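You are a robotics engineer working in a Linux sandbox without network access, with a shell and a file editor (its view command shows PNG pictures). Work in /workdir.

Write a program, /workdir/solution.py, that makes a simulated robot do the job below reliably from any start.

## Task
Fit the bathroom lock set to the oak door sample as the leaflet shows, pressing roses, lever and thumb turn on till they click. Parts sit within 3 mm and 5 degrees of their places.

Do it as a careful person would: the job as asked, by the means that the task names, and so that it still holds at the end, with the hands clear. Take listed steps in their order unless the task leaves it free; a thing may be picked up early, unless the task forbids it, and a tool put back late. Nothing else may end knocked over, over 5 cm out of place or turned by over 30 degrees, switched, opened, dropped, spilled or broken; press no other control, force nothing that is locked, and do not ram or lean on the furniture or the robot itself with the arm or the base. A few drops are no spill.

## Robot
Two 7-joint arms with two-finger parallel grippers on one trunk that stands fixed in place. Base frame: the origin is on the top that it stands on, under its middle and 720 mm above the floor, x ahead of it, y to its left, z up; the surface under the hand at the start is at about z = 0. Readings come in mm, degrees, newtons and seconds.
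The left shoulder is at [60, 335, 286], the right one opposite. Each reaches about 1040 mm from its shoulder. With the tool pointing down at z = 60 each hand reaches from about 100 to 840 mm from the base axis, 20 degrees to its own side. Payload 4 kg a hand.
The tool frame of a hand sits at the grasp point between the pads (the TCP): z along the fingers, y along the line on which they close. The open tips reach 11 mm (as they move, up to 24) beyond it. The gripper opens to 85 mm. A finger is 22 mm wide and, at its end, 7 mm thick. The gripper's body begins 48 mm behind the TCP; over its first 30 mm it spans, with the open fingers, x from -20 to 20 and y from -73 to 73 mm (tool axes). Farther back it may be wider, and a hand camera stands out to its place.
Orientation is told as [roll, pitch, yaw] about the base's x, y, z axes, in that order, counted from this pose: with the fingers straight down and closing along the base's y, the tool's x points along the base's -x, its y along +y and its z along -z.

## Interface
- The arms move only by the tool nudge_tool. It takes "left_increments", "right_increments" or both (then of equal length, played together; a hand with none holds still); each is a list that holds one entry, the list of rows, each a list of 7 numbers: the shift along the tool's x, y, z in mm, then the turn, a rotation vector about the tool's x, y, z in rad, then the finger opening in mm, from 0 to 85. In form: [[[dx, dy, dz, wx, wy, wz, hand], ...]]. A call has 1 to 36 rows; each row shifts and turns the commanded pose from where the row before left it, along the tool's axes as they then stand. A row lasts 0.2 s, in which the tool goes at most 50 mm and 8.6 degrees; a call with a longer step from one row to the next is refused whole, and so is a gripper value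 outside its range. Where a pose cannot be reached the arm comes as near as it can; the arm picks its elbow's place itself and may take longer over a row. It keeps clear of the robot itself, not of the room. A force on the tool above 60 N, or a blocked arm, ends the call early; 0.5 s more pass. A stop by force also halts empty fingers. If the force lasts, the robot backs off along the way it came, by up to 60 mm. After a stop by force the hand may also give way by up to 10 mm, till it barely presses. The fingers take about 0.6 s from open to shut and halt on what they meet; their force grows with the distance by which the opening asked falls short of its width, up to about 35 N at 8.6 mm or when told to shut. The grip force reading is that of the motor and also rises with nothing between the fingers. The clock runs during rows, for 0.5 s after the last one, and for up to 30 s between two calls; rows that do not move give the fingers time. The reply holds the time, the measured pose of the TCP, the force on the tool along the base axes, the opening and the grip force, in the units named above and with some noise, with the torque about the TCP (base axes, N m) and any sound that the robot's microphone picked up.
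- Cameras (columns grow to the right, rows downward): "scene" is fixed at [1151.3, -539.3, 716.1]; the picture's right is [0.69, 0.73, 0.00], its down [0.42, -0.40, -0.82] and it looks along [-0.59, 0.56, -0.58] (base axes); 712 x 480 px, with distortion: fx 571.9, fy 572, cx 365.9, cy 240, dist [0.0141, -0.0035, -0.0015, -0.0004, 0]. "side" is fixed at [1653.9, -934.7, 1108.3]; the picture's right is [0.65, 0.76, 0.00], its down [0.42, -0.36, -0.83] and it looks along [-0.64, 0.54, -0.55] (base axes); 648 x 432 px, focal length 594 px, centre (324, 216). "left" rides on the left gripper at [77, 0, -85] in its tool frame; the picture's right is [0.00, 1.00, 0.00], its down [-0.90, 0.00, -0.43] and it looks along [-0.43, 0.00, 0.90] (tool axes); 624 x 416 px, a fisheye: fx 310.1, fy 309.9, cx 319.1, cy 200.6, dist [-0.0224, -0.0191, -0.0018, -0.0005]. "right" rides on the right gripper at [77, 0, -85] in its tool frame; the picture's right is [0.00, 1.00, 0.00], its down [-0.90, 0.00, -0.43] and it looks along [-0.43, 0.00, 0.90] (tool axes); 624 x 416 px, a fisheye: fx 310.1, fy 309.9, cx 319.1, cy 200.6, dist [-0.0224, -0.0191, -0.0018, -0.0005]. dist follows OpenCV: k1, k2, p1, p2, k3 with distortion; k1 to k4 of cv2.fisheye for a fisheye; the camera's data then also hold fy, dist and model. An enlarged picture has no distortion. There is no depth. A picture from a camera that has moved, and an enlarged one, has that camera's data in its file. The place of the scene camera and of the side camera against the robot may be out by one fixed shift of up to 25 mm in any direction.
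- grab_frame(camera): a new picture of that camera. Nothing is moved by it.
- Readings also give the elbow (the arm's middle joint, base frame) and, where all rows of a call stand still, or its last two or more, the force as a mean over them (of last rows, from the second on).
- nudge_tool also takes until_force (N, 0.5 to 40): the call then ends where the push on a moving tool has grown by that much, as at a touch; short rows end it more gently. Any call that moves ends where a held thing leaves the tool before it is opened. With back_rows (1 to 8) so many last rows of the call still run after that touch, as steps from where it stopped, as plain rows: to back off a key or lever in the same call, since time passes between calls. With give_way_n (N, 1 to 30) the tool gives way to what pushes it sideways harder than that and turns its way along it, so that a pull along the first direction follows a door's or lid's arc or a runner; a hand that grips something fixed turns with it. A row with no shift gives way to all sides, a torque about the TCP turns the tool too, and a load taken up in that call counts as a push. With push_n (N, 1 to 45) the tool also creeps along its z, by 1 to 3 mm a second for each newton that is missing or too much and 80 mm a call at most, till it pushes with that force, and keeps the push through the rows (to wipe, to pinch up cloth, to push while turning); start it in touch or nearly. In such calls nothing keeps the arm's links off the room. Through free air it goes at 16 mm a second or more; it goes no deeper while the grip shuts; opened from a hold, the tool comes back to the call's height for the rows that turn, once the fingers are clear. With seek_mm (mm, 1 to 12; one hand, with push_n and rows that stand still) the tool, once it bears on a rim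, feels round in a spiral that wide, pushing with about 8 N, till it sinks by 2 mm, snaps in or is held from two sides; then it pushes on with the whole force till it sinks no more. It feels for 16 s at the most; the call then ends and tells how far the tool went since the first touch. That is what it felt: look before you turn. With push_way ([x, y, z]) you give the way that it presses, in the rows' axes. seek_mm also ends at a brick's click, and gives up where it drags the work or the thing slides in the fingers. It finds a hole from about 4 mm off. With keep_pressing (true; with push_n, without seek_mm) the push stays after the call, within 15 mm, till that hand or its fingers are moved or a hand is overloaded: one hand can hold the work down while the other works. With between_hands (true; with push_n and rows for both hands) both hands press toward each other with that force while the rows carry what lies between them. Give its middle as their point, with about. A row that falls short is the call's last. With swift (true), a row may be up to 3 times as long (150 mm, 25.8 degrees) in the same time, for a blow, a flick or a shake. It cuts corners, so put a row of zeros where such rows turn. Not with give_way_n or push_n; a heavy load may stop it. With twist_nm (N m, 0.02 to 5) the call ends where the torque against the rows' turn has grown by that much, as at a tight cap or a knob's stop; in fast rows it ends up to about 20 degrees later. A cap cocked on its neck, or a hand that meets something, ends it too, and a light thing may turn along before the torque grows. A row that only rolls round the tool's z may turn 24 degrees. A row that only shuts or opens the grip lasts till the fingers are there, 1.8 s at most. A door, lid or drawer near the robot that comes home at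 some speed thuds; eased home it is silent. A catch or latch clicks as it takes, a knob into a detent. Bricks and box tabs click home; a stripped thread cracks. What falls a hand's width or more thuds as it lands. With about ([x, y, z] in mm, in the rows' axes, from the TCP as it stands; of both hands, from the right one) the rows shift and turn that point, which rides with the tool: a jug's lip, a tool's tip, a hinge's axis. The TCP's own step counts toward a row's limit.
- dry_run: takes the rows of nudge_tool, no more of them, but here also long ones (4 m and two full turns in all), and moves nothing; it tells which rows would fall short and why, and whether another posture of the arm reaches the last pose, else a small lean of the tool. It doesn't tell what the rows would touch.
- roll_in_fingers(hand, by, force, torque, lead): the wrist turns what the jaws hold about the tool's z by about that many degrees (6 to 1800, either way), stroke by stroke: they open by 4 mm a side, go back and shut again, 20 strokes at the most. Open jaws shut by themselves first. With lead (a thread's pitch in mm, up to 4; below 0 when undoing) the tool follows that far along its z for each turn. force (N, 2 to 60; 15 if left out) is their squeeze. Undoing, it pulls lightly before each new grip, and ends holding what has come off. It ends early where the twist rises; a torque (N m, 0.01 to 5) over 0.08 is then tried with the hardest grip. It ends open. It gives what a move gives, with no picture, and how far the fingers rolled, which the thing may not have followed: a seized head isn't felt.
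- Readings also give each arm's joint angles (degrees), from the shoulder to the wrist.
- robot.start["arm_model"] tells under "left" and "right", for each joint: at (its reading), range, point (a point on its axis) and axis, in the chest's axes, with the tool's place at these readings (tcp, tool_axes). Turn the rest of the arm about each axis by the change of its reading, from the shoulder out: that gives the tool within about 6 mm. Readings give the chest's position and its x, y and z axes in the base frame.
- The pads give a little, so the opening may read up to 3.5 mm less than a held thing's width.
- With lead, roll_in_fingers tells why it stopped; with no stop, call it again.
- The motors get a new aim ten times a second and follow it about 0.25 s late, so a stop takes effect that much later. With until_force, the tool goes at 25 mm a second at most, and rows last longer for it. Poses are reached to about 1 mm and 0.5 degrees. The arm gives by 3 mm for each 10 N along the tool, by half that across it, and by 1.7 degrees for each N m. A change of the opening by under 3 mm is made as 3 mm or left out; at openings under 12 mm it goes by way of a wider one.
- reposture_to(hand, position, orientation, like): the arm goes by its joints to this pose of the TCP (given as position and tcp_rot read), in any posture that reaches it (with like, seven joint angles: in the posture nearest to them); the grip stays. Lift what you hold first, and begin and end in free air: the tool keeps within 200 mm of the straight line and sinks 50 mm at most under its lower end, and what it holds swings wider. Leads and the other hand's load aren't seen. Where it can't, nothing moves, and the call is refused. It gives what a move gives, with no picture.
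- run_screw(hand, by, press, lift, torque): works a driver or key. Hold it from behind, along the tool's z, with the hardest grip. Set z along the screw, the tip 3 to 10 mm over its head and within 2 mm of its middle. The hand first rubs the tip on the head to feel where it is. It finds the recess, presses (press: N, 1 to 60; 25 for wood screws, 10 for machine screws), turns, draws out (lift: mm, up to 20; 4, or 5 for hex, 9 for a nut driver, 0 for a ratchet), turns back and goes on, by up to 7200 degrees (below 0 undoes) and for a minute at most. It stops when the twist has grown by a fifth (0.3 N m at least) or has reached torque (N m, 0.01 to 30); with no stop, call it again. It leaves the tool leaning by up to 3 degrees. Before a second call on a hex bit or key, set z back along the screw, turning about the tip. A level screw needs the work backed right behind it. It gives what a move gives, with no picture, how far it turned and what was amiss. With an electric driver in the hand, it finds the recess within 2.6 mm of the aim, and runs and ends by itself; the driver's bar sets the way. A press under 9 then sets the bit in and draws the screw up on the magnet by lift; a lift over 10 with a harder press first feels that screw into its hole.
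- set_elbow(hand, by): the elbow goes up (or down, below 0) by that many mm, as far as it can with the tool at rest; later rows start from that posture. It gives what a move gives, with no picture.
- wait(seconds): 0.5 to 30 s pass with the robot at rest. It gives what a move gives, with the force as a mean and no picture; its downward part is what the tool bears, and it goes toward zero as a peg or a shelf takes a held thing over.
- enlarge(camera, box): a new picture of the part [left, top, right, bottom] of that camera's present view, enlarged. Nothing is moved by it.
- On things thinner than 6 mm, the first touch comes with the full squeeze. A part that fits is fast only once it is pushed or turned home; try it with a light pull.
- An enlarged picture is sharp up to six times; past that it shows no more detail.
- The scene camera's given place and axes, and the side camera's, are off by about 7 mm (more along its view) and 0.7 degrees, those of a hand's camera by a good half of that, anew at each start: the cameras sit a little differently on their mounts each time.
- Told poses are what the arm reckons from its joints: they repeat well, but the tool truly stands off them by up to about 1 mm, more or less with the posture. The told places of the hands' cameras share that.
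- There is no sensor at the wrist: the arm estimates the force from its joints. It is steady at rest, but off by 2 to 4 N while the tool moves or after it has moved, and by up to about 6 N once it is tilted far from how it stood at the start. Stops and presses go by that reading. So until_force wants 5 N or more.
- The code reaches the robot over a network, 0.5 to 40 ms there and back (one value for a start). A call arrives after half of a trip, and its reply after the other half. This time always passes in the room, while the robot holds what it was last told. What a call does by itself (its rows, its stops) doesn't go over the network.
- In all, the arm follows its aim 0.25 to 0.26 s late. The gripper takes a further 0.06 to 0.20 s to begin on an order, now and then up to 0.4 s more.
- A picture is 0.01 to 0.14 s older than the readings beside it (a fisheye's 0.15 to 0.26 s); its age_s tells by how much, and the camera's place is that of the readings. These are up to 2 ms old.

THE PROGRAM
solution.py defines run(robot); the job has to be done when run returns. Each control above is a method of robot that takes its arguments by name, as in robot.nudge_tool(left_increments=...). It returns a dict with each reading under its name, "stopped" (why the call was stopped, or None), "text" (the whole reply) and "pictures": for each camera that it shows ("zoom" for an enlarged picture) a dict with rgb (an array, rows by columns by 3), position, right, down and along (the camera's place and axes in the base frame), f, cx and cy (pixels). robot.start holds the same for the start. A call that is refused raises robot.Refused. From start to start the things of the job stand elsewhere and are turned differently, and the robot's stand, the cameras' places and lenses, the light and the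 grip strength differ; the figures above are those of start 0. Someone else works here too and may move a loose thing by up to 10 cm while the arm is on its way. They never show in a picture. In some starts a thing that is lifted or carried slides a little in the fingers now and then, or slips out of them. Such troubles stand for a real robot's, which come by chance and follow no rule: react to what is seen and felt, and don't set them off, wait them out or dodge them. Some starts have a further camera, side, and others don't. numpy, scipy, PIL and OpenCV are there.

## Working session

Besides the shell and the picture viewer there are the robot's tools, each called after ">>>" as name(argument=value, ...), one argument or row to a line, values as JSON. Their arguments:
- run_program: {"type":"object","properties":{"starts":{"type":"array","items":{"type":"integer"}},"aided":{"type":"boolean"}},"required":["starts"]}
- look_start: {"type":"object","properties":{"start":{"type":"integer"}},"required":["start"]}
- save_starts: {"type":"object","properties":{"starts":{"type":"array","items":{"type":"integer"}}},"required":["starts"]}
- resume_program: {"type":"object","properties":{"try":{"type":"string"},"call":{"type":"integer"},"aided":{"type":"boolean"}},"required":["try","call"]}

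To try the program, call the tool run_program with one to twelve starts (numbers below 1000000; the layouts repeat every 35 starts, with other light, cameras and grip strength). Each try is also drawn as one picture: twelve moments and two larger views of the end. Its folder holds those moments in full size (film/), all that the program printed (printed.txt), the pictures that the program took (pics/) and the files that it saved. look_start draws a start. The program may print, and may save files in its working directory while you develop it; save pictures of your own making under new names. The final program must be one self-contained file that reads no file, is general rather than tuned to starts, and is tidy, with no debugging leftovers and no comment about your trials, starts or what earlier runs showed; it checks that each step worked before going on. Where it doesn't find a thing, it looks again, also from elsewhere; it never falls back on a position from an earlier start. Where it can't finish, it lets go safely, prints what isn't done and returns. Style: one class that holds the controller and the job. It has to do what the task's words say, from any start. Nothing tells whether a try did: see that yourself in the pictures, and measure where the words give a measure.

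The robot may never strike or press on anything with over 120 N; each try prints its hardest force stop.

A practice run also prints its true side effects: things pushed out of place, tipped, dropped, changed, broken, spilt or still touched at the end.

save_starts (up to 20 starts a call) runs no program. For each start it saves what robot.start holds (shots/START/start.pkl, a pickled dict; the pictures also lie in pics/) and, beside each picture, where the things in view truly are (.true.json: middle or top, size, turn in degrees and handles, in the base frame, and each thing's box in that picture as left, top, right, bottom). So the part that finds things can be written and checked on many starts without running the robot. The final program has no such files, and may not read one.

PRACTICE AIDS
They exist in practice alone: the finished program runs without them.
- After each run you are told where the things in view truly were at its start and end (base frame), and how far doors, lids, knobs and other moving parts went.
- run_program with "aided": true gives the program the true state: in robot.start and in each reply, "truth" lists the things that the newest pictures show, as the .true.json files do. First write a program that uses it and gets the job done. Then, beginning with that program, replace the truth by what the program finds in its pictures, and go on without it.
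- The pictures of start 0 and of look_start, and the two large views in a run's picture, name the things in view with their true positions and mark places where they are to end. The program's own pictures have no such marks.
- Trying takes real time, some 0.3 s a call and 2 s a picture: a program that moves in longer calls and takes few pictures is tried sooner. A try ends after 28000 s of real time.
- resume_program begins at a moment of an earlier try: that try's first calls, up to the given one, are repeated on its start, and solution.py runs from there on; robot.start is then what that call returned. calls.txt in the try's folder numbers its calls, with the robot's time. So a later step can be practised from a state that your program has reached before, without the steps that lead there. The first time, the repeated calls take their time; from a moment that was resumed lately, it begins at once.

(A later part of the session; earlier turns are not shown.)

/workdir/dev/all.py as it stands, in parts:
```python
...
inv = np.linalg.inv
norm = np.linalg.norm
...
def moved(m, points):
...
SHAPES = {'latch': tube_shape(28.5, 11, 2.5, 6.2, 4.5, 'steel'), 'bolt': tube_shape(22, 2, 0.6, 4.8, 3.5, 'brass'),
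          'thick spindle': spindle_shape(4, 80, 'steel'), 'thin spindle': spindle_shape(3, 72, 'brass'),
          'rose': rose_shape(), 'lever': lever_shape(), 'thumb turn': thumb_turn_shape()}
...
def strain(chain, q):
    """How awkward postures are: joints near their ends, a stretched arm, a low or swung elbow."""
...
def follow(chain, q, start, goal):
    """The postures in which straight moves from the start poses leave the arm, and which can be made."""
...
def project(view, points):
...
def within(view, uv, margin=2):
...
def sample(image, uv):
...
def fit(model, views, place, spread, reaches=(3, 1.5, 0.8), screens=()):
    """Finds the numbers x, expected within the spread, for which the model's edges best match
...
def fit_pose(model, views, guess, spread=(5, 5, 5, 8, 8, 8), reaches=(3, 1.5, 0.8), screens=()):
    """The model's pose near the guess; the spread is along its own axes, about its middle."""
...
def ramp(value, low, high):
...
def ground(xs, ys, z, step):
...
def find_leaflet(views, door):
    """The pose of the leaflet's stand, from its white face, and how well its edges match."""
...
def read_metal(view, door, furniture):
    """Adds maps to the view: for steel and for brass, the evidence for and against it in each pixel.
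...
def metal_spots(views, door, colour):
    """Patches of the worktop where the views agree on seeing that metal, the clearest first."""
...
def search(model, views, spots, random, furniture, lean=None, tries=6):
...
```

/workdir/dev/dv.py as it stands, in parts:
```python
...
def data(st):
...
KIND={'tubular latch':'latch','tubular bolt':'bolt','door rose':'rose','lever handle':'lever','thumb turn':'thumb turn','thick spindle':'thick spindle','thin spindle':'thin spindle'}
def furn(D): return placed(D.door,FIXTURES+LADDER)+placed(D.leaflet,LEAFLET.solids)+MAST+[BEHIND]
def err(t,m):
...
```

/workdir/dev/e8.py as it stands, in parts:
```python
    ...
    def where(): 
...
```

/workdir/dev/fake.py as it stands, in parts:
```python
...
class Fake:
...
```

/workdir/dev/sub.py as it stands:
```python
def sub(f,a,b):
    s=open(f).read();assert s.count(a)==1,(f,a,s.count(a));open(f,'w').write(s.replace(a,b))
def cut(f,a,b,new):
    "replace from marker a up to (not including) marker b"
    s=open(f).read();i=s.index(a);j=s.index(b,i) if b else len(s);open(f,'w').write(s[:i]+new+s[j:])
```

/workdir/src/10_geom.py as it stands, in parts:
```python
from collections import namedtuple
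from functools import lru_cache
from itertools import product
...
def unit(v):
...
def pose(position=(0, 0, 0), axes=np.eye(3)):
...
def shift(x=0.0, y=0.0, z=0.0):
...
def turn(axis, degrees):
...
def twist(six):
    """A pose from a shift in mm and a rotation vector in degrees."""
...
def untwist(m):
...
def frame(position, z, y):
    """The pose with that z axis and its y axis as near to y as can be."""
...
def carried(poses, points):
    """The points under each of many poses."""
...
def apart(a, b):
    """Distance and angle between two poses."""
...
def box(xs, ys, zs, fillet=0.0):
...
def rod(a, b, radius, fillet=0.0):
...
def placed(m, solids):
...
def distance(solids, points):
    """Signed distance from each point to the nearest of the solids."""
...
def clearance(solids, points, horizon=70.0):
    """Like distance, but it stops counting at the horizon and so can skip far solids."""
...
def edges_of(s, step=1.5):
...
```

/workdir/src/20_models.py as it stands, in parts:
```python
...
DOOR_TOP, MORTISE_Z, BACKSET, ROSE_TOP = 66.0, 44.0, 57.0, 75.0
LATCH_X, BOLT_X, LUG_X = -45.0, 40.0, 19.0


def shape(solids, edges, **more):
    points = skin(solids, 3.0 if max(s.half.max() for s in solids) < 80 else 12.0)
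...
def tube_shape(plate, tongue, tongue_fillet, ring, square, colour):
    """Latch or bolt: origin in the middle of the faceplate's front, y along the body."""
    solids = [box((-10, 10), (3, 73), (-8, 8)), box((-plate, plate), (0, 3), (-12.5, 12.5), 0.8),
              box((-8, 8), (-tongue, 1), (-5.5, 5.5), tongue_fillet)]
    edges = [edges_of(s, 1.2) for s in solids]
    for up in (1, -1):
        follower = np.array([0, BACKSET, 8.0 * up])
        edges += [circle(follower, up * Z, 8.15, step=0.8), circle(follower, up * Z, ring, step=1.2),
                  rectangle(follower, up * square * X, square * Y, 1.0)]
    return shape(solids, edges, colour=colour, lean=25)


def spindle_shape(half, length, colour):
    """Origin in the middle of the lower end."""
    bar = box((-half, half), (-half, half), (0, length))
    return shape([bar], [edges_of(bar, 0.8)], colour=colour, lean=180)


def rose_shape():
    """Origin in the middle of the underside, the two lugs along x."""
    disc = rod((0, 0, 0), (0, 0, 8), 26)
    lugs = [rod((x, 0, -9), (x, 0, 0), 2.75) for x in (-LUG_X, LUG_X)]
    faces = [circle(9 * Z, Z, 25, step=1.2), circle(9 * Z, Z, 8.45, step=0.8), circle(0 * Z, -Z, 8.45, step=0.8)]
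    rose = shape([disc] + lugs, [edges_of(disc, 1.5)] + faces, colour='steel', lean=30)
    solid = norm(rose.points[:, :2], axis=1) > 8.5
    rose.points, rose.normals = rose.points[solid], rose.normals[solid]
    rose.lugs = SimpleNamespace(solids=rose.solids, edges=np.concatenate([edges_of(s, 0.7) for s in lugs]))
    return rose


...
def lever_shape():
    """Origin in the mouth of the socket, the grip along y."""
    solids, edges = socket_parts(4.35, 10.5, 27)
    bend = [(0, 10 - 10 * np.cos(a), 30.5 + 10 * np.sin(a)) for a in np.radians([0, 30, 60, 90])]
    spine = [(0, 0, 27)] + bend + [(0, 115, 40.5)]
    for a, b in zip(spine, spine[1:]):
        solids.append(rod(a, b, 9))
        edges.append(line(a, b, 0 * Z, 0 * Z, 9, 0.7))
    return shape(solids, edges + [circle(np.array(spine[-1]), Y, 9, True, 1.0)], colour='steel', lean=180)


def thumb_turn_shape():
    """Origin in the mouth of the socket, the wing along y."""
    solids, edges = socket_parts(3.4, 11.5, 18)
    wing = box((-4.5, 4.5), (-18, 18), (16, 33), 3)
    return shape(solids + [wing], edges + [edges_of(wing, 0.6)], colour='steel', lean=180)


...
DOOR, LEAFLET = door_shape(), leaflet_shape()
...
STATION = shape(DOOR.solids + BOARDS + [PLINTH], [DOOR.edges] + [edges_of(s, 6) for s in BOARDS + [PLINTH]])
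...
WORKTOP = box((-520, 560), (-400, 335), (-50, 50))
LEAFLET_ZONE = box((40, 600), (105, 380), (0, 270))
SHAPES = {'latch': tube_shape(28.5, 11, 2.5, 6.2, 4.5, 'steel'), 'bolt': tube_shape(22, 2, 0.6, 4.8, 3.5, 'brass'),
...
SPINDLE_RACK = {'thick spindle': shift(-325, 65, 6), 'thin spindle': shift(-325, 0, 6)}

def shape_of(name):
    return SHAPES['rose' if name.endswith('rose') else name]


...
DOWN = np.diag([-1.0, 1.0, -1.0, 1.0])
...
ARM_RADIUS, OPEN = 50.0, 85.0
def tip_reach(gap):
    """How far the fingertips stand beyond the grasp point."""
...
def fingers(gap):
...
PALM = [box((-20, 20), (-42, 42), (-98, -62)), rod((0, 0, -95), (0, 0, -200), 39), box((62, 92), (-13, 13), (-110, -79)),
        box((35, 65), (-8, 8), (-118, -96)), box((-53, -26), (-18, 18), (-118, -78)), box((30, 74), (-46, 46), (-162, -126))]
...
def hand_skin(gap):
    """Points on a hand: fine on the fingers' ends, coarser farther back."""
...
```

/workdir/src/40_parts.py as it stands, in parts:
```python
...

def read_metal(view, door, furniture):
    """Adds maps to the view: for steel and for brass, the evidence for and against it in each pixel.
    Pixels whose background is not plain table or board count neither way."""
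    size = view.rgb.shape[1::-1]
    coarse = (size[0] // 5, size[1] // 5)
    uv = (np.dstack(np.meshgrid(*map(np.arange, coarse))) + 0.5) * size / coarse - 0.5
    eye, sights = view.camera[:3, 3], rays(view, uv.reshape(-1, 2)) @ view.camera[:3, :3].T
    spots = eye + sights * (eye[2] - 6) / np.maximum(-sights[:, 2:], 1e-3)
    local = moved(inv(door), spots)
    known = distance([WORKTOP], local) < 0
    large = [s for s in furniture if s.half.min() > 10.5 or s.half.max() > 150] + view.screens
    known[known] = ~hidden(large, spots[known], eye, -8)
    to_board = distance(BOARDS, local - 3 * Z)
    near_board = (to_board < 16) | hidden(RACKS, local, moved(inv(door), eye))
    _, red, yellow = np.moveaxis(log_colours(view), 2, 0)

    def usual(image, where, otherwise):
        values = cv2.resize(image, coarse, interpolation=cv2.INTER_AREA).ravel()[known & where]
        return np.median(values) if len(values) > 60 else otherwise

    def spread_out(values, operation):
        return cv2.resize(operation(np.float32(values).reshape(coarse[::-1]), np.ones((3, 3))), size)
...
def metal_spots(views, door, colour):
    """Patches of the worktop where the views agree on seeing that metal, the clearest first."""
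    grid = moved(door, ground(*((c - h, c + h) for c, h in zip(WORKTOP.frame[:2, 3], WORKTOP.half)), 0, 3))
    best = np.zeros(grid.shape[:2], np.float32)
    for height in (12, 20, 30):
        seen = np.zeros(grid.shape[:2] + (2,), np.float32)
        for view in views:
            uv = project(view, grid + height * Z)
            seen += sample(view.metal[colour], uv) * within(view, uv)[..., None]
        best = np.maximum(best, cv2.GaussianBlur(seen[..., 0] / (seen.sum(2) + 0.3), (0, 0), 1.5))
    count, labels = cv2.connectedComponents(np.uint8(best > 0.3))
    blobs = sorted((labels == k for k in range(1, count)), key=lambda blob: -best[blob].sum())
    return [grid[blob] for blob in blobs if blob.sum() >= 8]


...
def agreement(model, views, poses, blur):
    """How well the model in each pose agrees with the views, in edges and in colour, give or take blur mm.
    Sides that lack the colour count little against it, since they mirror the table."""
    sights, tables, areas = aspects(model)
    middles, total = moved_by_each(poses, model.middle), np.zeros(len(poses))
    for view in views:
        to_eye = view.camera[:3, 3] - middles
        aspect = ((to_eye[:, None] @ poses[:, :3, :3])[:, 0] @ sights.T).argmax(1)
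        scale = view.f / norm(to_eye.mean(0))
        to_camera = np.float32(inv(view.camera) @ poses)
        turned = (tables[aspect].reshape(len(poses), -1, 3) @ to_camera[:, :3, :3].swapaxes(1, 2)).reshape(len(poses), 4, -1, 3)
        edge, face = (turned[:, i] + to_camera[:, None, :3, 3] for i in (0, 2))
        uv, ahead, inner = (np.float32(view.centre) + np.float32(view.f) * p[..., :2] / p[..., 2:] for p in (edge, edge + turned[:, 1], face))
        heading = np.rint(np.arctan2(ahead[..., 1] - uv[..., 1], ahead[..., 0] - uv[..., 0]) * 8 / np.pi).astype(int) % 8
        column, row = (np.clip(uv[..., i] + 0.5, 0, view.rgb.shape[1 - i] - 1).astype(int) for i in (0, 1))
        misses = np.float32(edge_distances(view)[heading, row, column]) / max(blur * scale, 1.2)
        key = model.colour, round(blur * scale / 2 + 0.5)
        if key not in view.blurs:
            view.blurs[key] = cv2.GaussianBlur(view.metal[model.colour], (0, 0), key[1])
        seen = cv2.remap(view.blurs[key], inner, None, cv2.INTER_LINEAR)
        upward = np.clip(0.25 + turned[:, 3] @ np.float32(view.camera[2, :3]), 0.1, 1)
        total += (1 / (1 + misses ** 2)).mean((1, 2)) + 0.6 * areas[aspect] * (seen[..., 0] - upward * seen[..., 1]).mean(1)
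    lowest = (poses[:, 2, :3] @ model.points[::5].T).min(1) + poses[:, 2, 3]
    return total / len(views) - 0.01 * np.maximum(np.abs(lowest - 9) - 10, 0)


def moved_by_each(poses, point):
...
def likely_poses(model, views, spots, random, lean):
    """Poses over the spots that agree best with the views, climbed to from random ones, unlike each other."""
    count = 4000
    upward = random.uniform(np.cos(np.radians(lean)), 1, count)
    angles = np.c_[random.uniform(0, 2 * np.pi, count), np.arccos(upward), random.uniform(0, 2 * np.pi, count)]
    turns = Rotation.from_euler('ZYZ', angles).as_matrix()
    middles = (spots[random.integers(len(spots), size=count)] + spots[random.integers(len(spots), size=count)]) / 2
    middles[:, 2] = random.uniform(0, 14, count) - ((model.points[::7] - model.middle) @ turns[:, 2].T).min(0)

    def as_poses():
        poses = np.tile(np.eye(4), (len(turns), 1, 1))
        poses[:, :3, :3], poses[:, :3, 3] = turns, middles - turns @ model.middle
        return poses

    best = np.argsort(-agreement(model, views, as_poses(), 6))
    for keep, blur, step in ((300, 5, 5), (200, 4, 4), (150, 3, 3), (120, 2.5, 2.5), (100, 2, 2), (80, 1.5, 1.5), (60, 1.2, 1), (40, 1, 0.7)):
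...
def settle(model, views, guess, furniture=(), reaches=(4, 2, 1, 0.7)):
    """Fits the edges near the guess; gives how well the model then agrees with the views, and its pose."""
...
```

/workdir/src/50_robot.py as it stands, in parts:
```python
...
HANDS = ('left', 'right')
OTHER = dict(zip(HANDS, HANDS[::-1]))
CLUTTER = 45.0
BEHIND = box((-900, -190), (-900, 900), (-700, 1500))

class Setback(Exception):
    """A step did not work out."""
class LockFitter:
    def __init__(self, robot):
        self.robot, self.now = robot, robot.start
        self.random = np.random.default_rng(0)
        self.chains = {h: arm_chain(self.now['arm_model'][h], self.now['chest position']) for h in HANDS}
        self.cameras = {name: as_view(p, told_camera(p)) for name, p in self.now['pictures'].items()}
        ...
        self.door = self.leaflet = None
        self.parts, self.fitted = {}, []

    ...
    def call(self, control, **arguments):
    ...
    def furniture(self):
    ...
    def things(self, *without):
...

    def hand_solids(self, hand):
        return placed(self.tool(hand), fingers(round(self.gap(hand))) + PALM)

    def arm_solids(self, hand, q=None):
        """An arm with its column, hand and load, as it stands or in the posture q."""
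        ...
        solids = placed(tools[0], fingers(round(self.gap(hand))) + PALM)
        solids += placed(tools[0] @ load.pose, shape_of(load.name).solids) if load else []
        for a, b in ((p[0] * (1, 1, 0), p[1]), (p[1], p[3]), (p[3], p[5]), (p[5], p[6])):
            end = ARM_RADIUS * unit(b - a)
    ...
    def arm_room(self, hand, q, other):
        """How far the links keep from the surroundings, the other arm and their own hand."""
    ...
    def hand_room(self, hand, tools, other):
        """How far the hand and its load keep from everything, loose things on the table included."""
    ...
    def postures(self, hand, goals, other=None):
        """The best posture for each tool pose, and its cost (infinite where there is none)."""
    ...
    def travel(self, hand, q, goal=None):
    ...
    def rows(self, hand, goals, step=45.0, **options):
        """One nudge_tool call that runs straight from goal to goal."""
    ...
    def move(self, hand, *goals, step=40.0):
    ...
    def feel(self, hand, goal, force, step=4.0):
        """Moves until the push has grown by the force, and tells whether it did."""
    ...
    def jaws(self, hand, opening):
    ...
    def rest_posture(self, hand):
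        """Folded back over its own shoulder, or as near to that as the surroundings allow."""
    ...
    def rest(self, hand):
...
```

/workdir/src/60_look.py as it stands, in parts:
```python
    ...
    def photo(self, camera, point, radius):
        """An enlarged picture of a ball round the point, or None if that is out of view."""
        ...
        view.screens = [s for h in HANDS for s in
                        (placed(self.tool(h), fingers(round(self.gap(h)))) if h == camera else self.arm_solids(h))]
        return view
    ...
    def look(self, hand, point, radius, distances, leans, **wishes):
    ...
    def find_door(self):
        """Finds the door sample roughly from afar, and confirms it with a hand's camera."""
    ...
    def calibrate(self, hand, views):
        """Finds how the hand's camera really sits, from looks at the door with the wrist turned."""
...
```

View /workdir/v/a.png

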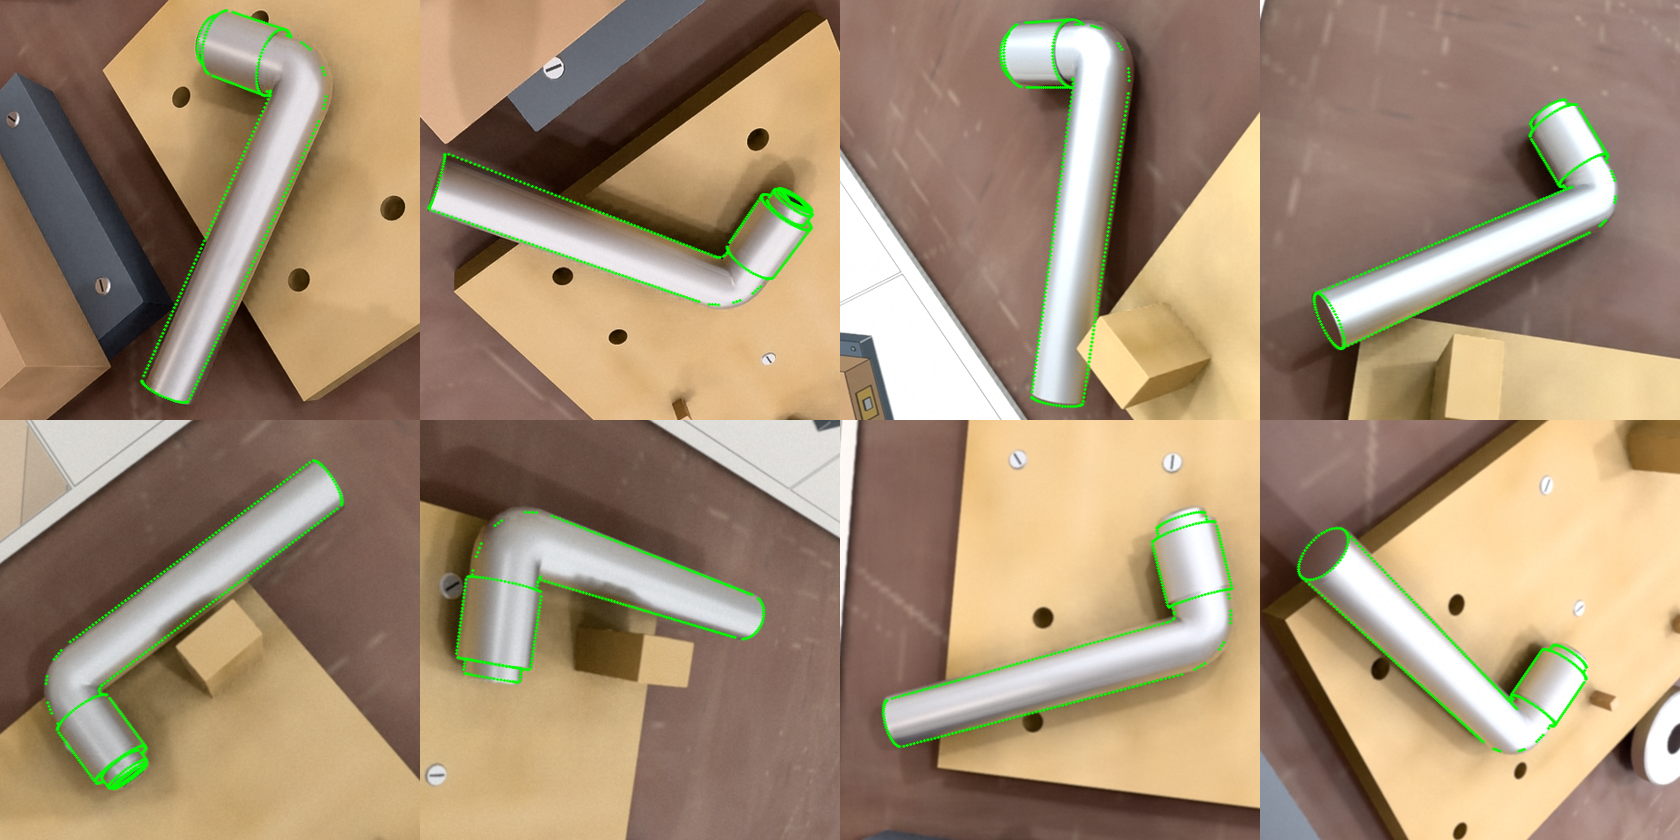

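```bash
cd /workdir && cat > dev/t5.py <<'E'
exec(open('/workdir/dev/dv.py').read())
rnd=np.random.default_rng(0);ims=[]
def best_views(views,p,n=3):
    ring=p+25*np.array([X,-X,Y,-Y,0*Z]);q=[]
    for v in views:
        uv=project(v,ring);q.append((sample(v.metal['steel'],uv[None])[0].sum(1)*within(v,uv,20)).mean()*min(1.3,v.f/norm(p-v.camera[:3,3])))
    return [views[k] for k in np.argsort(q)[::-1][:n] if q[k]>.25]
for st in map(int,sys.argv[1:]):
    D=data(st);F=furn(D);t0=time.time()
    V=[read_metal(v,D.door,F) for v in D.survey+[D.scene]]
    T=[t for t in D.truth if t['name'] in KIND];seen=set()
    for colour in ('steel','brass'):
        for sp in metal_spots(V,D.door,colour):
            c=sp.mean(0)+15*Z;t=min(T,key=lambda t:norm(c-t['centre']));d=norm(c-t['centre']);vs=best_views(V,c)
            out=''
            if vs and len(sp)>12:
              for n,sh in SHAPES.items():
                if sh.colour!=colour or 'spindle' in n: continue
                sc,m=search(sh,vs,sp,rnd,F,tries=3);out+=' %s %.2f'%(n[:5],sc)
                if d<40 and KIND[t['name']]==n: out+='*(%.0f)'%norm(err(t,m)[0]);seen.add(id(t))
            print(st,colour,'n=%d'%len(sp),'v%d'%len(vs),moved(inv(D.door),c)[:2].round(),KIND[t['name']][:5] if d<40 else '-',out)
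    print(st,'missed',[t['name'] for t in T if id(t) not in seen and 'spindle' not in t['name']],'%.0fs'%(time.time()-t0))
E
export OMP_NUM_THREADS=1 OPENBLAS_NUM_THREADS=1; (python3 dev/t5.py 19 3 5 > /tmp/a.txt &  python3 dev/t5.py 11 12 26 > /tmp/b.txt; wait); cat /tmp/a.txt /tmp/b.txt
```

```text
19 steel n=1493 v1 [-441.  278.] -  latch 0.41 rose 0.41 lever 0.56 thumb 0.50
19 steel n=411 v3 [176.  18.] lever  latch 0.33 rose 0.25 lever 0.54*(8) thumb 0.54
19 steel n=319 v3 [  80. -109.] rose  latch 0.21 rose 0.81*(1) lever 0.28 thumb 0.51
19 steel n=317 v3 [-19. -53.] rose  latch 0.27 rose 0.80*(2) lever 0.24 thumb 0.44
19 steel n=270 v3 [-170.  134.] latch  latch 0.75*(2) rose 0.26 lever 0.34 thumb 0.50
19 steel n=112 v3 [334.  16.] thumb  latch 0.13 rose 0.23 lever 0.23 thumb 0.60*(2)
19 steel n=49 v1 [-384. -343.] -  latch 0.20 rose 0.30 lever 0.46 thumb 0.38
19 steel n=38 v0 [-478. -330.] - 
19 brass n=401 v3 [-164.  -98.] bolt  bolt 0.85*(1)
19 brass n=88 v2 [-123.  141.] -  bolt 0.32
19 brass n=49 v3 [-337.    8.] thin   bolt 0.16
19 brass n=33 v3 [-143.  105.] latch  bolt 0.23
19 brass n=10 v3 [320.  76.] - 
19 brass n=8 v2 [  7. 146.] - 
19 missed [] 46s
3 steel n=1606 v1 [-395.  282.] -  latch 0.39 rose 0.42 lever 0.41 thumb 0.43
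3 steel n=846 v1 [-376. -362.] -  latch 0.33 rose 0.42 lever 0.42 thumb 0.42
3 steel n=569 v3 [394.  61.] lever  latch 0.34 rose 0.36 lever 0.71*(2) thumb 0.49
3 steel n=369 v2 [  35. -151.] rose  latch 0.33 rose 0.84*(2) lever 0.31 thumb 0.57
3 steel n=292 v2 [ 12. 162.] rose  latch 0.25 rose 0.76*(1) lever 0.32 thumb 0.44
3 steel n=293 v3 [-312.  -87.] latch  latch 0.64*(2) rose 0.27 lever 0.42 thumb 0.49
3 steel n=135 v3 [209.  59.] thumb  latch 0.14 rose 0.19 lever 0.24 thumb 0.65*(1)
3 steel n=20 v3 [141. 177.] -  latch 0.16 rose 0.21 lever 0.31 thumb 0.37
3 steel n=16 v0 [-437. -322.] - 
3 brass n=448 v3 [-191.   97.] bolt  bolt 0.82*(2)
3 brass n=86 v3 [-270.  -90.] -  bolt 0.14
3 brass n=102 v3 [-357.   16.] -  bolt 0.16
3 brass n=39 v2 [-21. 153.] rose  bolt 0.11
3 missed [] 46s
5 steel n=3621 v2 [-204. -276.] -  latch 0.35 rose 0.37 lever 0.44 thumb 0.41
5 steel n=3106 v1 [ 480. -263.] -  latch 0.39 rose 0.42 lever 0.54 thumb 0.48
5 steel n=371 v2 [  49. -146.] rose  latch 0.29 rose 0.86*(1) lever 0.29 thumb 0.55
5 steel n=269 v2 [392.  17.] rose  latch 0.16 rose 0.81*(1) lever 0.26 thumb 0.42
5 steel n=269 v2 [-148.  155.] latch  latch 0.65*(1) rose 0.30 lever 0.30 thumb 0.52
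5 steel n=292 v1 [-35. -21.] lever  latch 0.29 rose 0.27 lever 0.55*(8) thumb 0.49
5 steel n=150 v2 [123. 151.] thumb  latch 0.23 rose 0.30 lever 0.32 thumb 0.73*(1)
5 brass n=530 v3 [-269.  119.] bolt  bolt 0.84*(2)
5 brass n=238 v2 [-88. 145.] -  bolt 0.24
5 brass n=88 v1 [-247. -142.] -  bolt 0.10
5 brass n=59 v2 [-162.  191.] latch  bolt 0.09
5 brass n=57 v1 [136.  54.] -  bolt 0.28
5 brass n=46 v2 [  86. -169.] -  bolt 0.17
5 brass n=35 v3 [-332.   -1.] thin   bolt 0.19
5 brass n=39 v2 [  36. -118.] rose  bolt 0.07
5 brass n=26 v3 [-275.   28.] -  bolt 0.14
5 brass n=23 v3 [-345.   25.] -  bolt 0.26
5 brass n=22 v3 [-88.  -7.] -  bolt 0.19
5 brass n=23 v1 [ 29. 137.] -  bolt 0.26
5 brass n=14 v2 [391.  17.] rose  bolt -0.05
5 brass n=10 v3 [-305.   27.] - 
5 missed [] 44s
11 steel n=1584 v1 [-439.  275.] -  latch 0.42 rose 0.42 lever 0.51 thumb 0.40
11 steel n=514 v3 [330.  97.] lever  latch 0.37 rose 0.32 lever 0.65*(1) thumb 0.49
11 steel n=342 v3 [ 193. -143.] rose  latch 0.16 rose 0.79*(1) lever 0.24 thumb 0.47
11 steel n=290 v3 [ -46. -101.] latch  latch 0.70*(1) rose 0.27 lever 0.34 thumb 0.49
11 steel n=259 v3 [127. -20.] rose  latch 0.23 rose 0.76*(1) lever 0.26 thumb 0.42
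11 steel n=121 v3 [378. -32.] thumb  latch 0.11 rose 0.21 lever 0.20 thumb 0.60*(1)
11 steel n=73 v1 [-392. -337.] -  latch 0.22 rose 0.40 lever 0.46 thumb 0.40
11 steel n=19 v1 [121. 190.] -  latch 0.30 rose 0.29 lever 0.49 thumb 0.38
11 brass n=417 v2 [-44. 162.] bolt  bolt 0.84*(1)
11 brass n=55 v3 [-31. -64.] latch  bolt 0.09
11 brass n=35 v3 [-333.    4.] thin   bolt 0.13
11 brass n=23 v3 [318.  78.] lever  bolt 0.09
11 brass n=22 v2 [-107.  143.] -  bolt 0.23
11 brass n=12 v1 [114. 321.] - 
11 missed [] 50s
12 steel n=1488 v1 [-441.  278.] -  latch 0.39 rose 0.41 lever 0.45 thumb 0.37
12 steel n=502 v3 [203.  58.] lever  latch 0.29 rose 0.25 lever 0.53*(10) thumb 0.51
12 steel n=357 v3 [309. -78.] rose  latch 0.28 rose 0.75*(2) lever 0.24 thumb 0.49
12 steel n=347 v3 [100. -72.] rose  latch 0.21 rose 0.73*(2) lever 0.25 thumb 0.45
12 steel n=306 v3 [-155. -168.] latch  latch 0.66*(1) rose 0.26 lever 0.38 thumb 0.47
12 steel n=166 v0 [-426. -338.] - 
12 steel n=130 v3 [-59. -59.] thumb  latch 0.17 rose 0.14 lever 0.20 thumb 0.48*(2)
12 steel n=16 v1 [139. 176.] -  latch 0.30 rose 0.28 lever 0.48 thumb 0.48
12 brass n=502 v3 [ 11. -92.] bolt  bolt 0.71*(2)
12 brass n=52 v3 [-137. -206.] latch  bolt 0.08
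12 brass n=38 v3 [322.  77.] -  bolt 0.07
12 brass n=21 v3 [-328.    2.] thin   bolt 0.15
12 missed [] 45s
26 steel n=1496 v1 [-442.  279.] -  latch 0.39 rose 0.44 lever 0.45 thumb 0.54
26 steel n=426 v3 [117. -61.] lever  latch 0.28 rose 0.19 lever 0.68*(1) thumb 0.42
26 steel n=348 v3 [ -49. -110.] rose  latch 0.21 rose 0.82*(1) lever 0.26 thumb 0.43
26 steel n=409 v3 [-382.  165.] latch  latch 0.64*(2) rose 0.28 lever 0.34 thumb 0.53
26 steel n=315 v3 [ 96. 165.] rose  latch 0.26 rose 0.66*(2) lever 0.26 thumb 0.47
26 steel n=266 v1 [-392. -349.] -  latch 0.21 rose 0.31 lever 0.48 thumb 0.54
26 steel n=143 v3 [273. -76.] thumb  latch 0.13 rose 0.21 lever 0.23 thumb 0.59*(1)
26 steel n=17 v2 [159. 177.] -  latch 0.20 rose 0.23 lever 0.26 thumb 0.33
26 steel n=10 v2 [153. 210.] - 
26 brass n=616 v2 [-40. 160.] bolt  bolt 0.61*(3)
26 brass n=191 v1 [138. 288.] -  bolt 0.28
26 brass n=77 v3 [325.  74.] -  bolt 0.08
26 brass n=38 v2 [-499.   17.] -  bolt 0.14
26 brass n=34 v2 [144. 215.] -  bolt 0.14
26 brass n=29 v3 [151. -36.] -  bolt 0.05
26 brass n=21 v3 [-331.    1.] thin   bolt 0.15
26 missed [] 51s
```

```bash
cd /workdir
cat dev/e6b.py dev/e8.py dev/e4.py | head -120
```

```text
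inv=np.linalg.inv
def press(b,h,S,G):
    b.go(h,S@G,step=25);say('w',wait(b),h);b.zoom(h,S[:3,3],45)
    way=(b.pose(h)[:3,:3].T@[0,0,-1]).tolist()
    def where(): 
        E=inv(T(p=DOORP))@b.pose(h)@inv(G);print('   part at',E[:3,3].round(1),np.degrees(Rot.from_matrix(E[:3,:3]).as_rotvec()).round(1));return E
    where()
    r=b.nudge(h,b.rows(S@G,T(p=[0,0,68-S[2,3]])@S@G,0,2.5),until_force=7);say('down',r,h);E=where()
    if E[2,3]>78:
        r=b.nudge(h,[[0]*7]*3,push_n=8,seek_mm=3,push_way=way);say('seek',r,h);where()
    for f in (12,20,30,40):
        r=b.nudge(h,[[*(1.5*np.array(way)).tolist(),0,0,0,0]]*14,until_force=f);say('push %d'%f,r,h);where()
        if 'heard' in r: break
    say('open',b.grip(h,34),h)
    b.go(h,T(p=[0,0,60])@b.pose(h));wait(b);b.zoom(h,S[:3,3],60)
def run(robot):
    np.set_printoptions(suppress=True,linewidth=200)
    b=B(robot);b.gap['left']=40;b.gap['right']=40;h='right'
    b.gap[h]=0
    L=T(Rz(188)@Ry(-93),[724,96,24])@T(p=[0,-52.5,-25])
    G=inv(L)@T(rpy(-15.9,-19.3,103.5),[739.5,63.2,43.4])
    b.go(h,T(p=[-150,-100,180])@b.pose(h))
    H=T(Rz(180)@Rz(-90),[480,-60,230])
    if (H@G)[1,2]<0: H=T(Rz(180)@Rz(90),[400,-60,230])
    print(H@G)
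    b.go(h,H@G);assert np.abs(b.pose(h)-H@G).max()<3;wait(b);b.zoom(h,(H@[0,50,30,1])[:3],80)
    G2=T(rpy(0,0,90),[0,8,28+reach(18)])
    assert repo(b,'left',T(p=[0,0,110])@H@G2);wait(b);b.zoom('left',(H@[0,50,30,1])[:3],80)
    say('app',b.go('left',H@G2,step=15,gap=40,until_force=8),'left');b.zoom(h,(H@[0,30,30,1])[:3],70)
    say('grip2',b.grip('left',0),'left');say('     ',b.last,'right');chk(b,'left',14,22)
    say('open',b.grip(h,45),h);say('     ',b.last,'left')
    b.go(h,b.pose(h)@T(p=[0,0,-90]));wait(b);b.zoom(h,(H@[0,50,30,1])[:3],80);b.zoom('left',(H@[0,30,30,1])[:3],60)
    G2=inv(H)@b.pose('left')
    b.go(h,T(p=[0,-150,50])@b.pose(h));h='left'
    S=T(p=DOORP+[-45,57,96])
    assert repo(b,h,T(p=[0,0,60])@S@G2)
    press(b,h,S,G2)
inv=np.linalg.inv
def press(b,h,S,G):
    b.go(h,S@G,step=25);say('w',wait(b),h);b.zoom(h,S[:3,3],45)
    way=(b.pose(h)[:3,:3].T@[0,0,-1]).tolist()
    def where(): 
        E=inv(T(p=DOORP))@b.pose(h)@inv(G);print('   part at',E[:3,3].round(1),np.degrees(Rot.from_matrix(E[:3,:3]).as_rotvec()).round(1));return E
    where()
    r=b.nudge(h,b.rows(S@G,T(p=[0,0,68-S[2,3]])@S@G,0,2.5),until_force=7);say('down',r,h);E=where()
    for rep in range(2):
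        if E[2,3]<72: break
        r=b.nudge(h,[[0]*7]*3,push_n=8,seek_mm=3,push_way=way);say('seek',r,h);E=where()
    for f in (12,20,28):
        if 'heard' in r: break
        r=b.nudge(h,[[*(1.5*np.array(way)).tolist(),0,0,0,0]]*14,until_force=f);say('push %d'%f,r,h);where()
        if 'heard' in r: break
    say('open',b.grip(h,34),h)
    b.go(h,T(p=[0,0,60])@b.pose(h));wait(b);b.zoom(h,S[:3,3],60)

def run(robot):
    np.set_printoptions(suppress=True,linewidth=200)
    b=B(robot);b.gap['left']=34;b.gap['right']=40;h='right'
    b.go('left',T(p=[0,0,80])@b.pose('left'));b.go(h,T(p=[0,-200,150])@b.pose(h))
    repo(b,'left',T(rpy(0,0,90),[330,250,400]))
    # second rose
    L=T(Rz(153)@Ry(112),[488,-36,10])@T(p=[0,0,-16.5])
    P=T(Rz(153)@R0,(L@[0,0,22,1])[:3]);P[2,3]=2.5+reach(36)
    b.go(h,T(rpy(0,0,20),[400,-150,250]))
    assert repo(b,h,T(p=[0,0,150])@P);b.go(h,T(p=[0,0,30])@P,gap=52);b.go(h,P,step=15,until_force=8)
    say('grip',b.grip(h,0),h);chk(b,h,30,40)
    G=inv(L)@b.pose(h)
    b.go(h,T(p=[0,0,300])@P);wait(b);b.zoom(h,(b.pose(h)@inv(G))[:3,3],50)
    H=T(Rz(70),[420,-40,280]);print(H@G)
    b.go(h,H@G);assert np.abs(b.pose(h)-H@G).max()<3
    G2=T(rpy(0,0,90),[0,0,20+reach(9)])
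    assert repo(b,'left',T(p=[0,0,110])@H@G2);wait(b);b.zoom('left',(H@[0,0,20,1])[:3],60)
    say('app',b.go('left',H@G2,step=15,gap=22,until_force=8),'left');wait(b);b.zoom(h,(H@[0,0,30,1])[:3],60)
    assert np.abs(b.pose('left')-H@G2).max()<3
    say('grip2',b.grip('left',0),'left');say('     ',b.last,'right');chk(b,'left',6,12)
    say('open',b.grip(h,50),h);say('     ',b.last,'left')
    b.go(h,b.pose(h)@T(p=[0,0,-70]));wait(b);b.zoom(h,(H@[0,0,20,1])[:3],45);b.zoom('left',(H@[0,0,20,1])[:3],45)
    G2=inv(H)@b.pose('left')
    b.go(h,T(p=[0,-150,50])@b.pose(h));h='left'
    S=T(p=DOORP+[40,57,88])
    assert repo(b,h,T(p=[0,0,80])@S@G2)
    press(b,h,S,G2)
def say(tag,r,h):
    print(tag,'t',r['t'],'pos',r[h+'_position'],r[h+'_tcp_rot'],'F',r[h+'_contact_force'],'gap',r[h+'_finger_gap'],r[h+'_grasp_force'],'STOP',r['stopped'])
    extra={k:r[k] for k in r if not k.startswith(('left_','right_','chest')) and k not in('t','text','pictures','stopped','truth') and 'joints allow' not in k}
    if extra: print('    extra',extra)
def reach(g): return np.sqrt(57.5**2-(g/2-5.7)**2)-33.1
def Rz(d): return rv([0,0,np.radians(d)])
DOORP=np.array([430,50.3,0])
def wait(b,s=.5):
    b.last=b.r.wait(seconds=s);return b.last
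def spindle(b,h,xy,top,x,w,off):
    P=T(rpy(0,0,180),[*xy,top-16+reach(w)])
    if not repo(b,h,T(p=[0,0,70])@P): return
    b.go(h,T(p=[0,0,30])@P,gap=24);b.go(h,P,step=15)
    say('grip',b.grip(h,0),h)
    b.go(h,T(p=[0,0,100])@P)
    S=T(rpy(0,0,180),DOORP+[x,57,P[2,3]-6+66+4]+off)
    repo(b,h,T(p=[0,0,30])@S);b.go(h,S,step=25);say('w',wait(b),h);b.zoom(h,DOORP+[x,57,90],45)
    r=b.go(h,T(p=[0,0,-55])@S,step=5,until_force=6);say('insert',r,h)
    if r[h+'_position'][2]>S[2,3]-35:
        r=b.nudge(h,[[0]*6+[0]]*3,push_n=10,seek_mm=4);say('seek',r,h)
    say('wait',wait(b,1),h)
    say('open',b.grip(h,24),h)
    b.go(h,T(p=[0,0,50])@b.pose(h));wait(b);b.zoom(h,DOORP+[x,57,80],50)
def run(robot):
    np.set_printoptions(suppress=True,linewidth=200)
    b=B(robot);h='right';b.gap[h]=24
    for d in ():
        r=b.nudge(h,[[d,0,0,0,0,0,24]]);p=r[h+'_position'];print(d,p,r[h+'_tcp_rot'],wait(b)[h+'_position'])
    repo(b,'right',T(rpy(0,0,60),[300,-280,300]))
    h='left'
    spindle(b,h,(105,115),86,-45,8,[0,0,0])
    spindle(b,h,(105,50),78,40,6,[1.5,1.5,0])
```

```bash
cd /workdir && cat > src/45_grasps.py <<'E'


# ---------------------------------------------------------------- grasps (tool poses in a part's axes)

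Grasp = namedtuple('Grasp', 'pose width cost fits')


def pinches(point, approach, closing, width, depth, tilts=(0,), cost=0.0, fit_tilt=-1):
    """Grasps both ways round and tilted about the closing line, with the fingers' lowest corner
    depth beyond the point. Those tilted by no more than fit_tilt may serve to fit the part."""
    found = []
    for way, tilt in product((1, -1), sorted({k * t for t in tilts for k in (1, -1)})):
        angle = np.radians(abs(tilt))
        beyond = (depth - 11 * np.sin(angle)) / np.cos(angle)
        m = frame(point, approach, way * closing) @ turn(Y, tilt) @ shift(z=beyond - tip_reach(width))
        found.append(Grasp(m, width, cost + abs(tilt) / 14, abs(tilt) <= fit_tilt))
    return found


def around(axis, vector, step):
    return [moved(turn(axis, a), vector) for a in range(0, 360, step)]


def tube_grasps():
    for y in (17, 20, 24):
        for g in pinches((0, y, 0), -Z, X, 20, 6.5, (0, 10, 20), (y - 17) / 5, 20):
            yield g._replace(cost=g.cost + 1.5 * (g.pose[1, 0] > 0))
    for y in (40, 60):
        yield from pinches((0, y, 0), -Z, X, 20, 7, (0, 15), y / 30) + pinches((0, y, 0), X, Z, 16, 6, (0, 15), y / 30)
        yield from pinches((0, y, 0), -Z, X, 20, 9.5, (30, 40), y / 30)
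    yield from pinches((0, 65, 0), -Y, X, 20, 8, (0, 20), 1)


def spindle_grasps(width, length):
    yield from pinches((0, 0, length - 7), -Z, X, width, 6.5, (0, 12, 24), 0, 24)
    for z in (0.3, 0.45):
        yield from pinches((0, 0, z * length), Y, X, width, width / 2 - 1.6)


def rose_grasps():
    for closing in around(Z, X, 15)[:12]:
        yield from pinches((0, 0, 4.5), -Z, closing, 52, 3.2, (0, 10, 19), 0, 19)
        yield from pinches((0, 0, 4.5), -Z, closing, 52, 9, (28, 40), 1) + pinches((0, 0, 4.5), Z, closing, 52, 2.8)


def lever_grasps():
    yield from pinches((0, 8, 40.5), -Z, X, 18, 12.5, (0, 10), 0, 10)
    for y, approach in product((55, 70, 85, 100), around(Y, X, 15)):
        yield from pinches((0, y, 40.5), approach, np.cross(Y, approach), 18, 6, (0, 15, 30), (y - 55) / 25)


def thumb_turn_grasps():
    yield from pinches((0, 0, 26), -Z, X, 9, 6, (0, 10), 0, 10)
    for approach, depth in product(around(Y, X, 15), (4, 7)):
        yield from pinches((0, 0, 23), approach, Y, 36, depth, cost=(7 - depth) / 8)
    for approach, depth in product(around(Z, X, 15)[:12], (5, 8)):
        yield from pinches((0, 0, 6), approach, np.cross(Z, approach), 23, depth + 1, (0, 15, 30), 1 + (8 - depth) / 8)


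def hand_gap(tools, gap, solids):
    """For each tool pose, how far a hand with that finger gap keeps from the solids."""
    points = hand_skin(round(gap))
    coarse = 3.0 * (points[:, 2] < tip_reach(round(gap)) - 26)
    return np.concatenate([(clearance(solids, carried(some, points), 16) - coarse).min(1)
                           for some in np.array_split(tools, len(tools) // 100 + 1)])


@lru_cache
def grasps_of(name):
    """The part's grasps at which only the pads touch it."""
    model = shape_of(name)
    table = {'latch': tube_grasps(), 'bolt': tube_grasps(), 'thick spindle': spindle_grasps(8, 80),
             'thin spindle': spindle_grasps(6, 72), 'lever': lever_grasps(), 'thumb turn': thumb_turn_grasps()}
    return [g for g in table.get(name, rose_grasps())
            if distance(model.solids, moved(g.pose, hand_skin(g.width + 4))).min() > 1.2]


def spread_for(width, play):
    return min(width + 2 * play, OPEN)


def takeovers(name, grip, width):
    """The fitting grasps that a second hand can take while the first holds the part in that grip:
    each with its cost and with the symmetry that it goes by."""
    giver = placed(grip, fingers(round(width)) + fingers(round(width) + 14) + PALM)
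    found = []
    for symmetry, g in product(shape_of(name).symmetries, (g for g in grasps_of(name) if g.fits)):
        tool = symmetry @ g.pose
        if tool[:3, 2] @ grip[:3, 2] > 0.75:
            continue
        room = hand_gap(tool[None], g.width, giver)[0]
        if room > 2:
            way_in = np.array([tool @ shift(z=-back) for back in (0, 12, 30)])
            way_out = np.array([grip @ shift(z=-back) for back in (12, 30)])
            room = min(room, hand_gap(way_in, spread_for(g.width, 6), giver).min(),
                       hand_gap(way_out, width + 14, placed(tool, fingers(g.width) + PALM)).min())
        if room > 2:
            found.append((g.cost + 2 * ramp(room, 8, 2), symmetry, g))
    return sorted(found, key=lambda entry: entry[0])
E
cat > src/70_handle.py <<'E'

    # ------------------------------------------------------------ choosing how to hold a part

    def resting(self, hand):
        return self.arm_solids(hand, self.rest_posture(hand))

    def ways_in(self, hand, *stages):
        """Posture and cost for tool poses from which the arm can go straight on through the later stages."""
        other = self.resting(OTHER[hand])
        first, cost = self.postures(hand, stages[0], other)
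        q = first
        for start, goal in zip(stages, stages[1:]):
            q, good = follow(self.chains[hand], q, start, goal)
            cost = np.where(good & (self.arm_room(hand, q, other) > 10), cost, np.inf)
        return first, cost + 0.5 * strain(self.chains[hand], q)

    def seatings(self, hand, name, grips, width):
        """For each grip: the posture above the seat from which the part can be fitted, and its cost."""
        model, seat = shape_of(name), self.door @ SEATS[name]
        shorts = np.array([self.let_go_at(name, grip, width) for grip in grips])
        ends = np.array([seat @ pose(-max(short, 4) * model.way) @ grip for grip, short in zip(grips, shorts)])
        hovers = seat @ pose(-(model.depth + HOVER) * model.way) @ grips
        obstacles = self.furniture() + self.things(name)
        room = np.min([hand_gap(tools, gap, obstacles) for tools, gap in (
            (ends, width), (ends, width + RELEASE), ((ends + hovers) / 2, width), (hovers, width))], 0)
        q, cost = self.ways_in(hand, shift(z=STANDOFF) @ hovers, hovers, ends)
        return q, np.where((room > 1) & (shorts < 42), cost + ramp(room, 4, 1), np.inf)

    @staticmethod
    def let_go_at(name, grip, width):
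        """How far short of its seat a part is when the fingers have to let it go."""
        if name not in TUBES:
            return 0.0
        points = moved(grip, hand_skin(round(width)))
        return points[points[:, 2] < DOOR_TOP - MORTISE_Z + 5, 1].max(initial=0) + 4

    def plan_pick(self, name, to_fit=True):
        """The hand, posture, symmetry, grasp and opening with which the part is best picked up."""
        model, part, grasps = shape_of(name), self.parts[name], grasps_of(name)
        obstacles = self.furniture() + self.things(name) + [TABLE]
        options = [SimpleNamespace(symmetry=s, grasp=g, tool=part @ s @ g.pose, cost=g.cost + 0.3 * (k > 0))
                   for (k, s), g in product(enumerate(model.symmetries), grasps)]
        free = []
        for width in {g.width for g in grasps}:
            group = [o for o in options if o.grasp.width == width and o.tool[2, 2] < -0.68]
            tools = np.reshape([o.tool for o in group], (-1, 4, 4))
            for play in (9, 4.5) if group else ():
                opening = spread_for(width, play)
                room = np.min([hand_gap(tools @ shift(z=-back), gap, obstacles) for back, gap in (
                    (0, width), (0, opening), (20, opening), (50, opening))], 0)
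                beside = hand_gap(tools @ shift(z=-4), opening, obstacles[:-1])
                free += [SimpleNamespace(**{**vars(o), 'opening': opening, 'cost': o.cost + 2 * ramp(b, 8, 1) + (play < 9)
                                            + 3 * (1 + o.tool[2, 2])}) for o, r, b in zip(group, room, beside) if r > 1.2]
        if not free:
            return None
        fitting = [g for g in grasps if g.fits]
        seat_costs = {h: self.seatings(h, name, np.array([g.pose for g in fitting]), fitting[0].width)[1] + 0.0
                      if to_fit else np.zeros(len(fitting)) for h in HANDS}
        plans = []
        for hand in HANDS:
            tools = np.array([o.tool for o in free])
            near = np.flatnonzero(norm(moved_by_each(tools, -310 * Z) - self.chains[hand].points[1], axis=1) < 740)
            some = sorted(near, key=lambda k: free[k].cost + 3 * (not free[k].grasp.fits))[:120]
            if some:
                q, cost = self.ways_in(hand, tools[some] @ shift(z=-LOOK_FROM), tools[some], shift(z=LIFT) @ tools[some])
                plans += [SimpleNamespace(**{**vars(free[k]), 'hand': hand, 'q': posture, 'cost': free[k].cost + c})
                          for k, posture, c in zip(some, q, cost) if np.isfinite(c)]
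        for plan in plans:
            direct = min([c for g, c in zip(fitting, seat_costs[plan.hand]) if g is plan.grasp], default=np.inf)
            plan.total = plan.cost + to_fit * min(direct, 25)
        for plan in sorted(plans, key=lambda p: p.cost)[:24 * to_fit]:
            if plan.cost + 6 < min(p.total for p in plans):
                for cost, _, g in takeovers(name, plan.grasp.pose, plan.grasp.width):
                    later = min(c for other, c in zip(fitting, seat_costs[OTHER[plan.hand]]) if other is g)
                    plan.total = min(plan.total, plan.cost + 6 + cost + later)
        return min(plans, key=lambda plan: plan.total, default=None)

    def meet(self, hand, relatives, costs, retreat=False):
        """Brings the hand into the open so that the other can take one of the poses relative to it,
        and the other hand to there or, for a handover, to LOOK_FROM before it. Tells which pose."""
        other, count = OTHER[hand], 200
        picks = self.random.integers(len(relatives), size=count)
        tools = []
        for relative in relatives[picks]:
            across = Z - relative[:3, 2] + relative[:3, 3] / 300
            midway = frame(relative[:3, 3] / 2, Z + relative[:3, 2] + 0.1 * unit(np.cross(across, X + 0.1 * Y)), across)
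            place = self.random.uniform((330, -170, 220), (540, 130, 340))
            swivel = twist(np.r_[0, 0, 0, self.random.normal(0, (12, 14, 28))])
            tools.append(frame(place, -Z, -Y if hand == 'left' else Y) @ swivel @ inv(midway))
        tools = np.array(tools)
        partners = tools @ relatives[picks]
        back = shift(z=-LOOK_FROM * retreat)
        q, cost = self.ways_in(hand, tools, tools @ back)
        others_q, others_cost = self.ways_in(other, partners @ back, partners)
        room = np.minimum(self.hand_room(hand, tools, []), self.hand_room(other, partners @ back, []))
        cost = np.where(room > 30, cost + others_cost + np.array(costs)[picks], np.inf)
        for k in np.argsort(cost)[:30]:
            if np.isfinite(cost[k]) and self.arm_room(other, others_q[k:k + 1], self.arm_solids(hand, q[k]))[0] > 30:
                self.rest(other)
                self.travel(hand, q[k], tools[k])
                self.travel(other, others_q[k], partners[k] @ back)
                return picks[k]
        raise Setback('the hands find no place to meet')

    # ------------------------------------------------------------ holding

    def load_pose(self, hand):
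        return self.tool(hand) @ self.loads[hand].pose

    def holds(self, hand, width):
        return max(width - 5, 2) < self.gap(hand) < width + 3.5

    def grip(self, hand, name, part, width):
        """Shuts the fingers on a part that is in the given pose."""
        self.jaws(hand, 0)
        if not self.holds(hand, width):
            self.jaws(hand, spread_for(max(self.gap(hand), width), 5))
            raise Setback('the fingers did not get it')
        self.loads[hand] = SimpleNamespace(name=name, pose=inv(self.tool(hand)) @ part, width=width, lean=self.tool(hand), turned=False)

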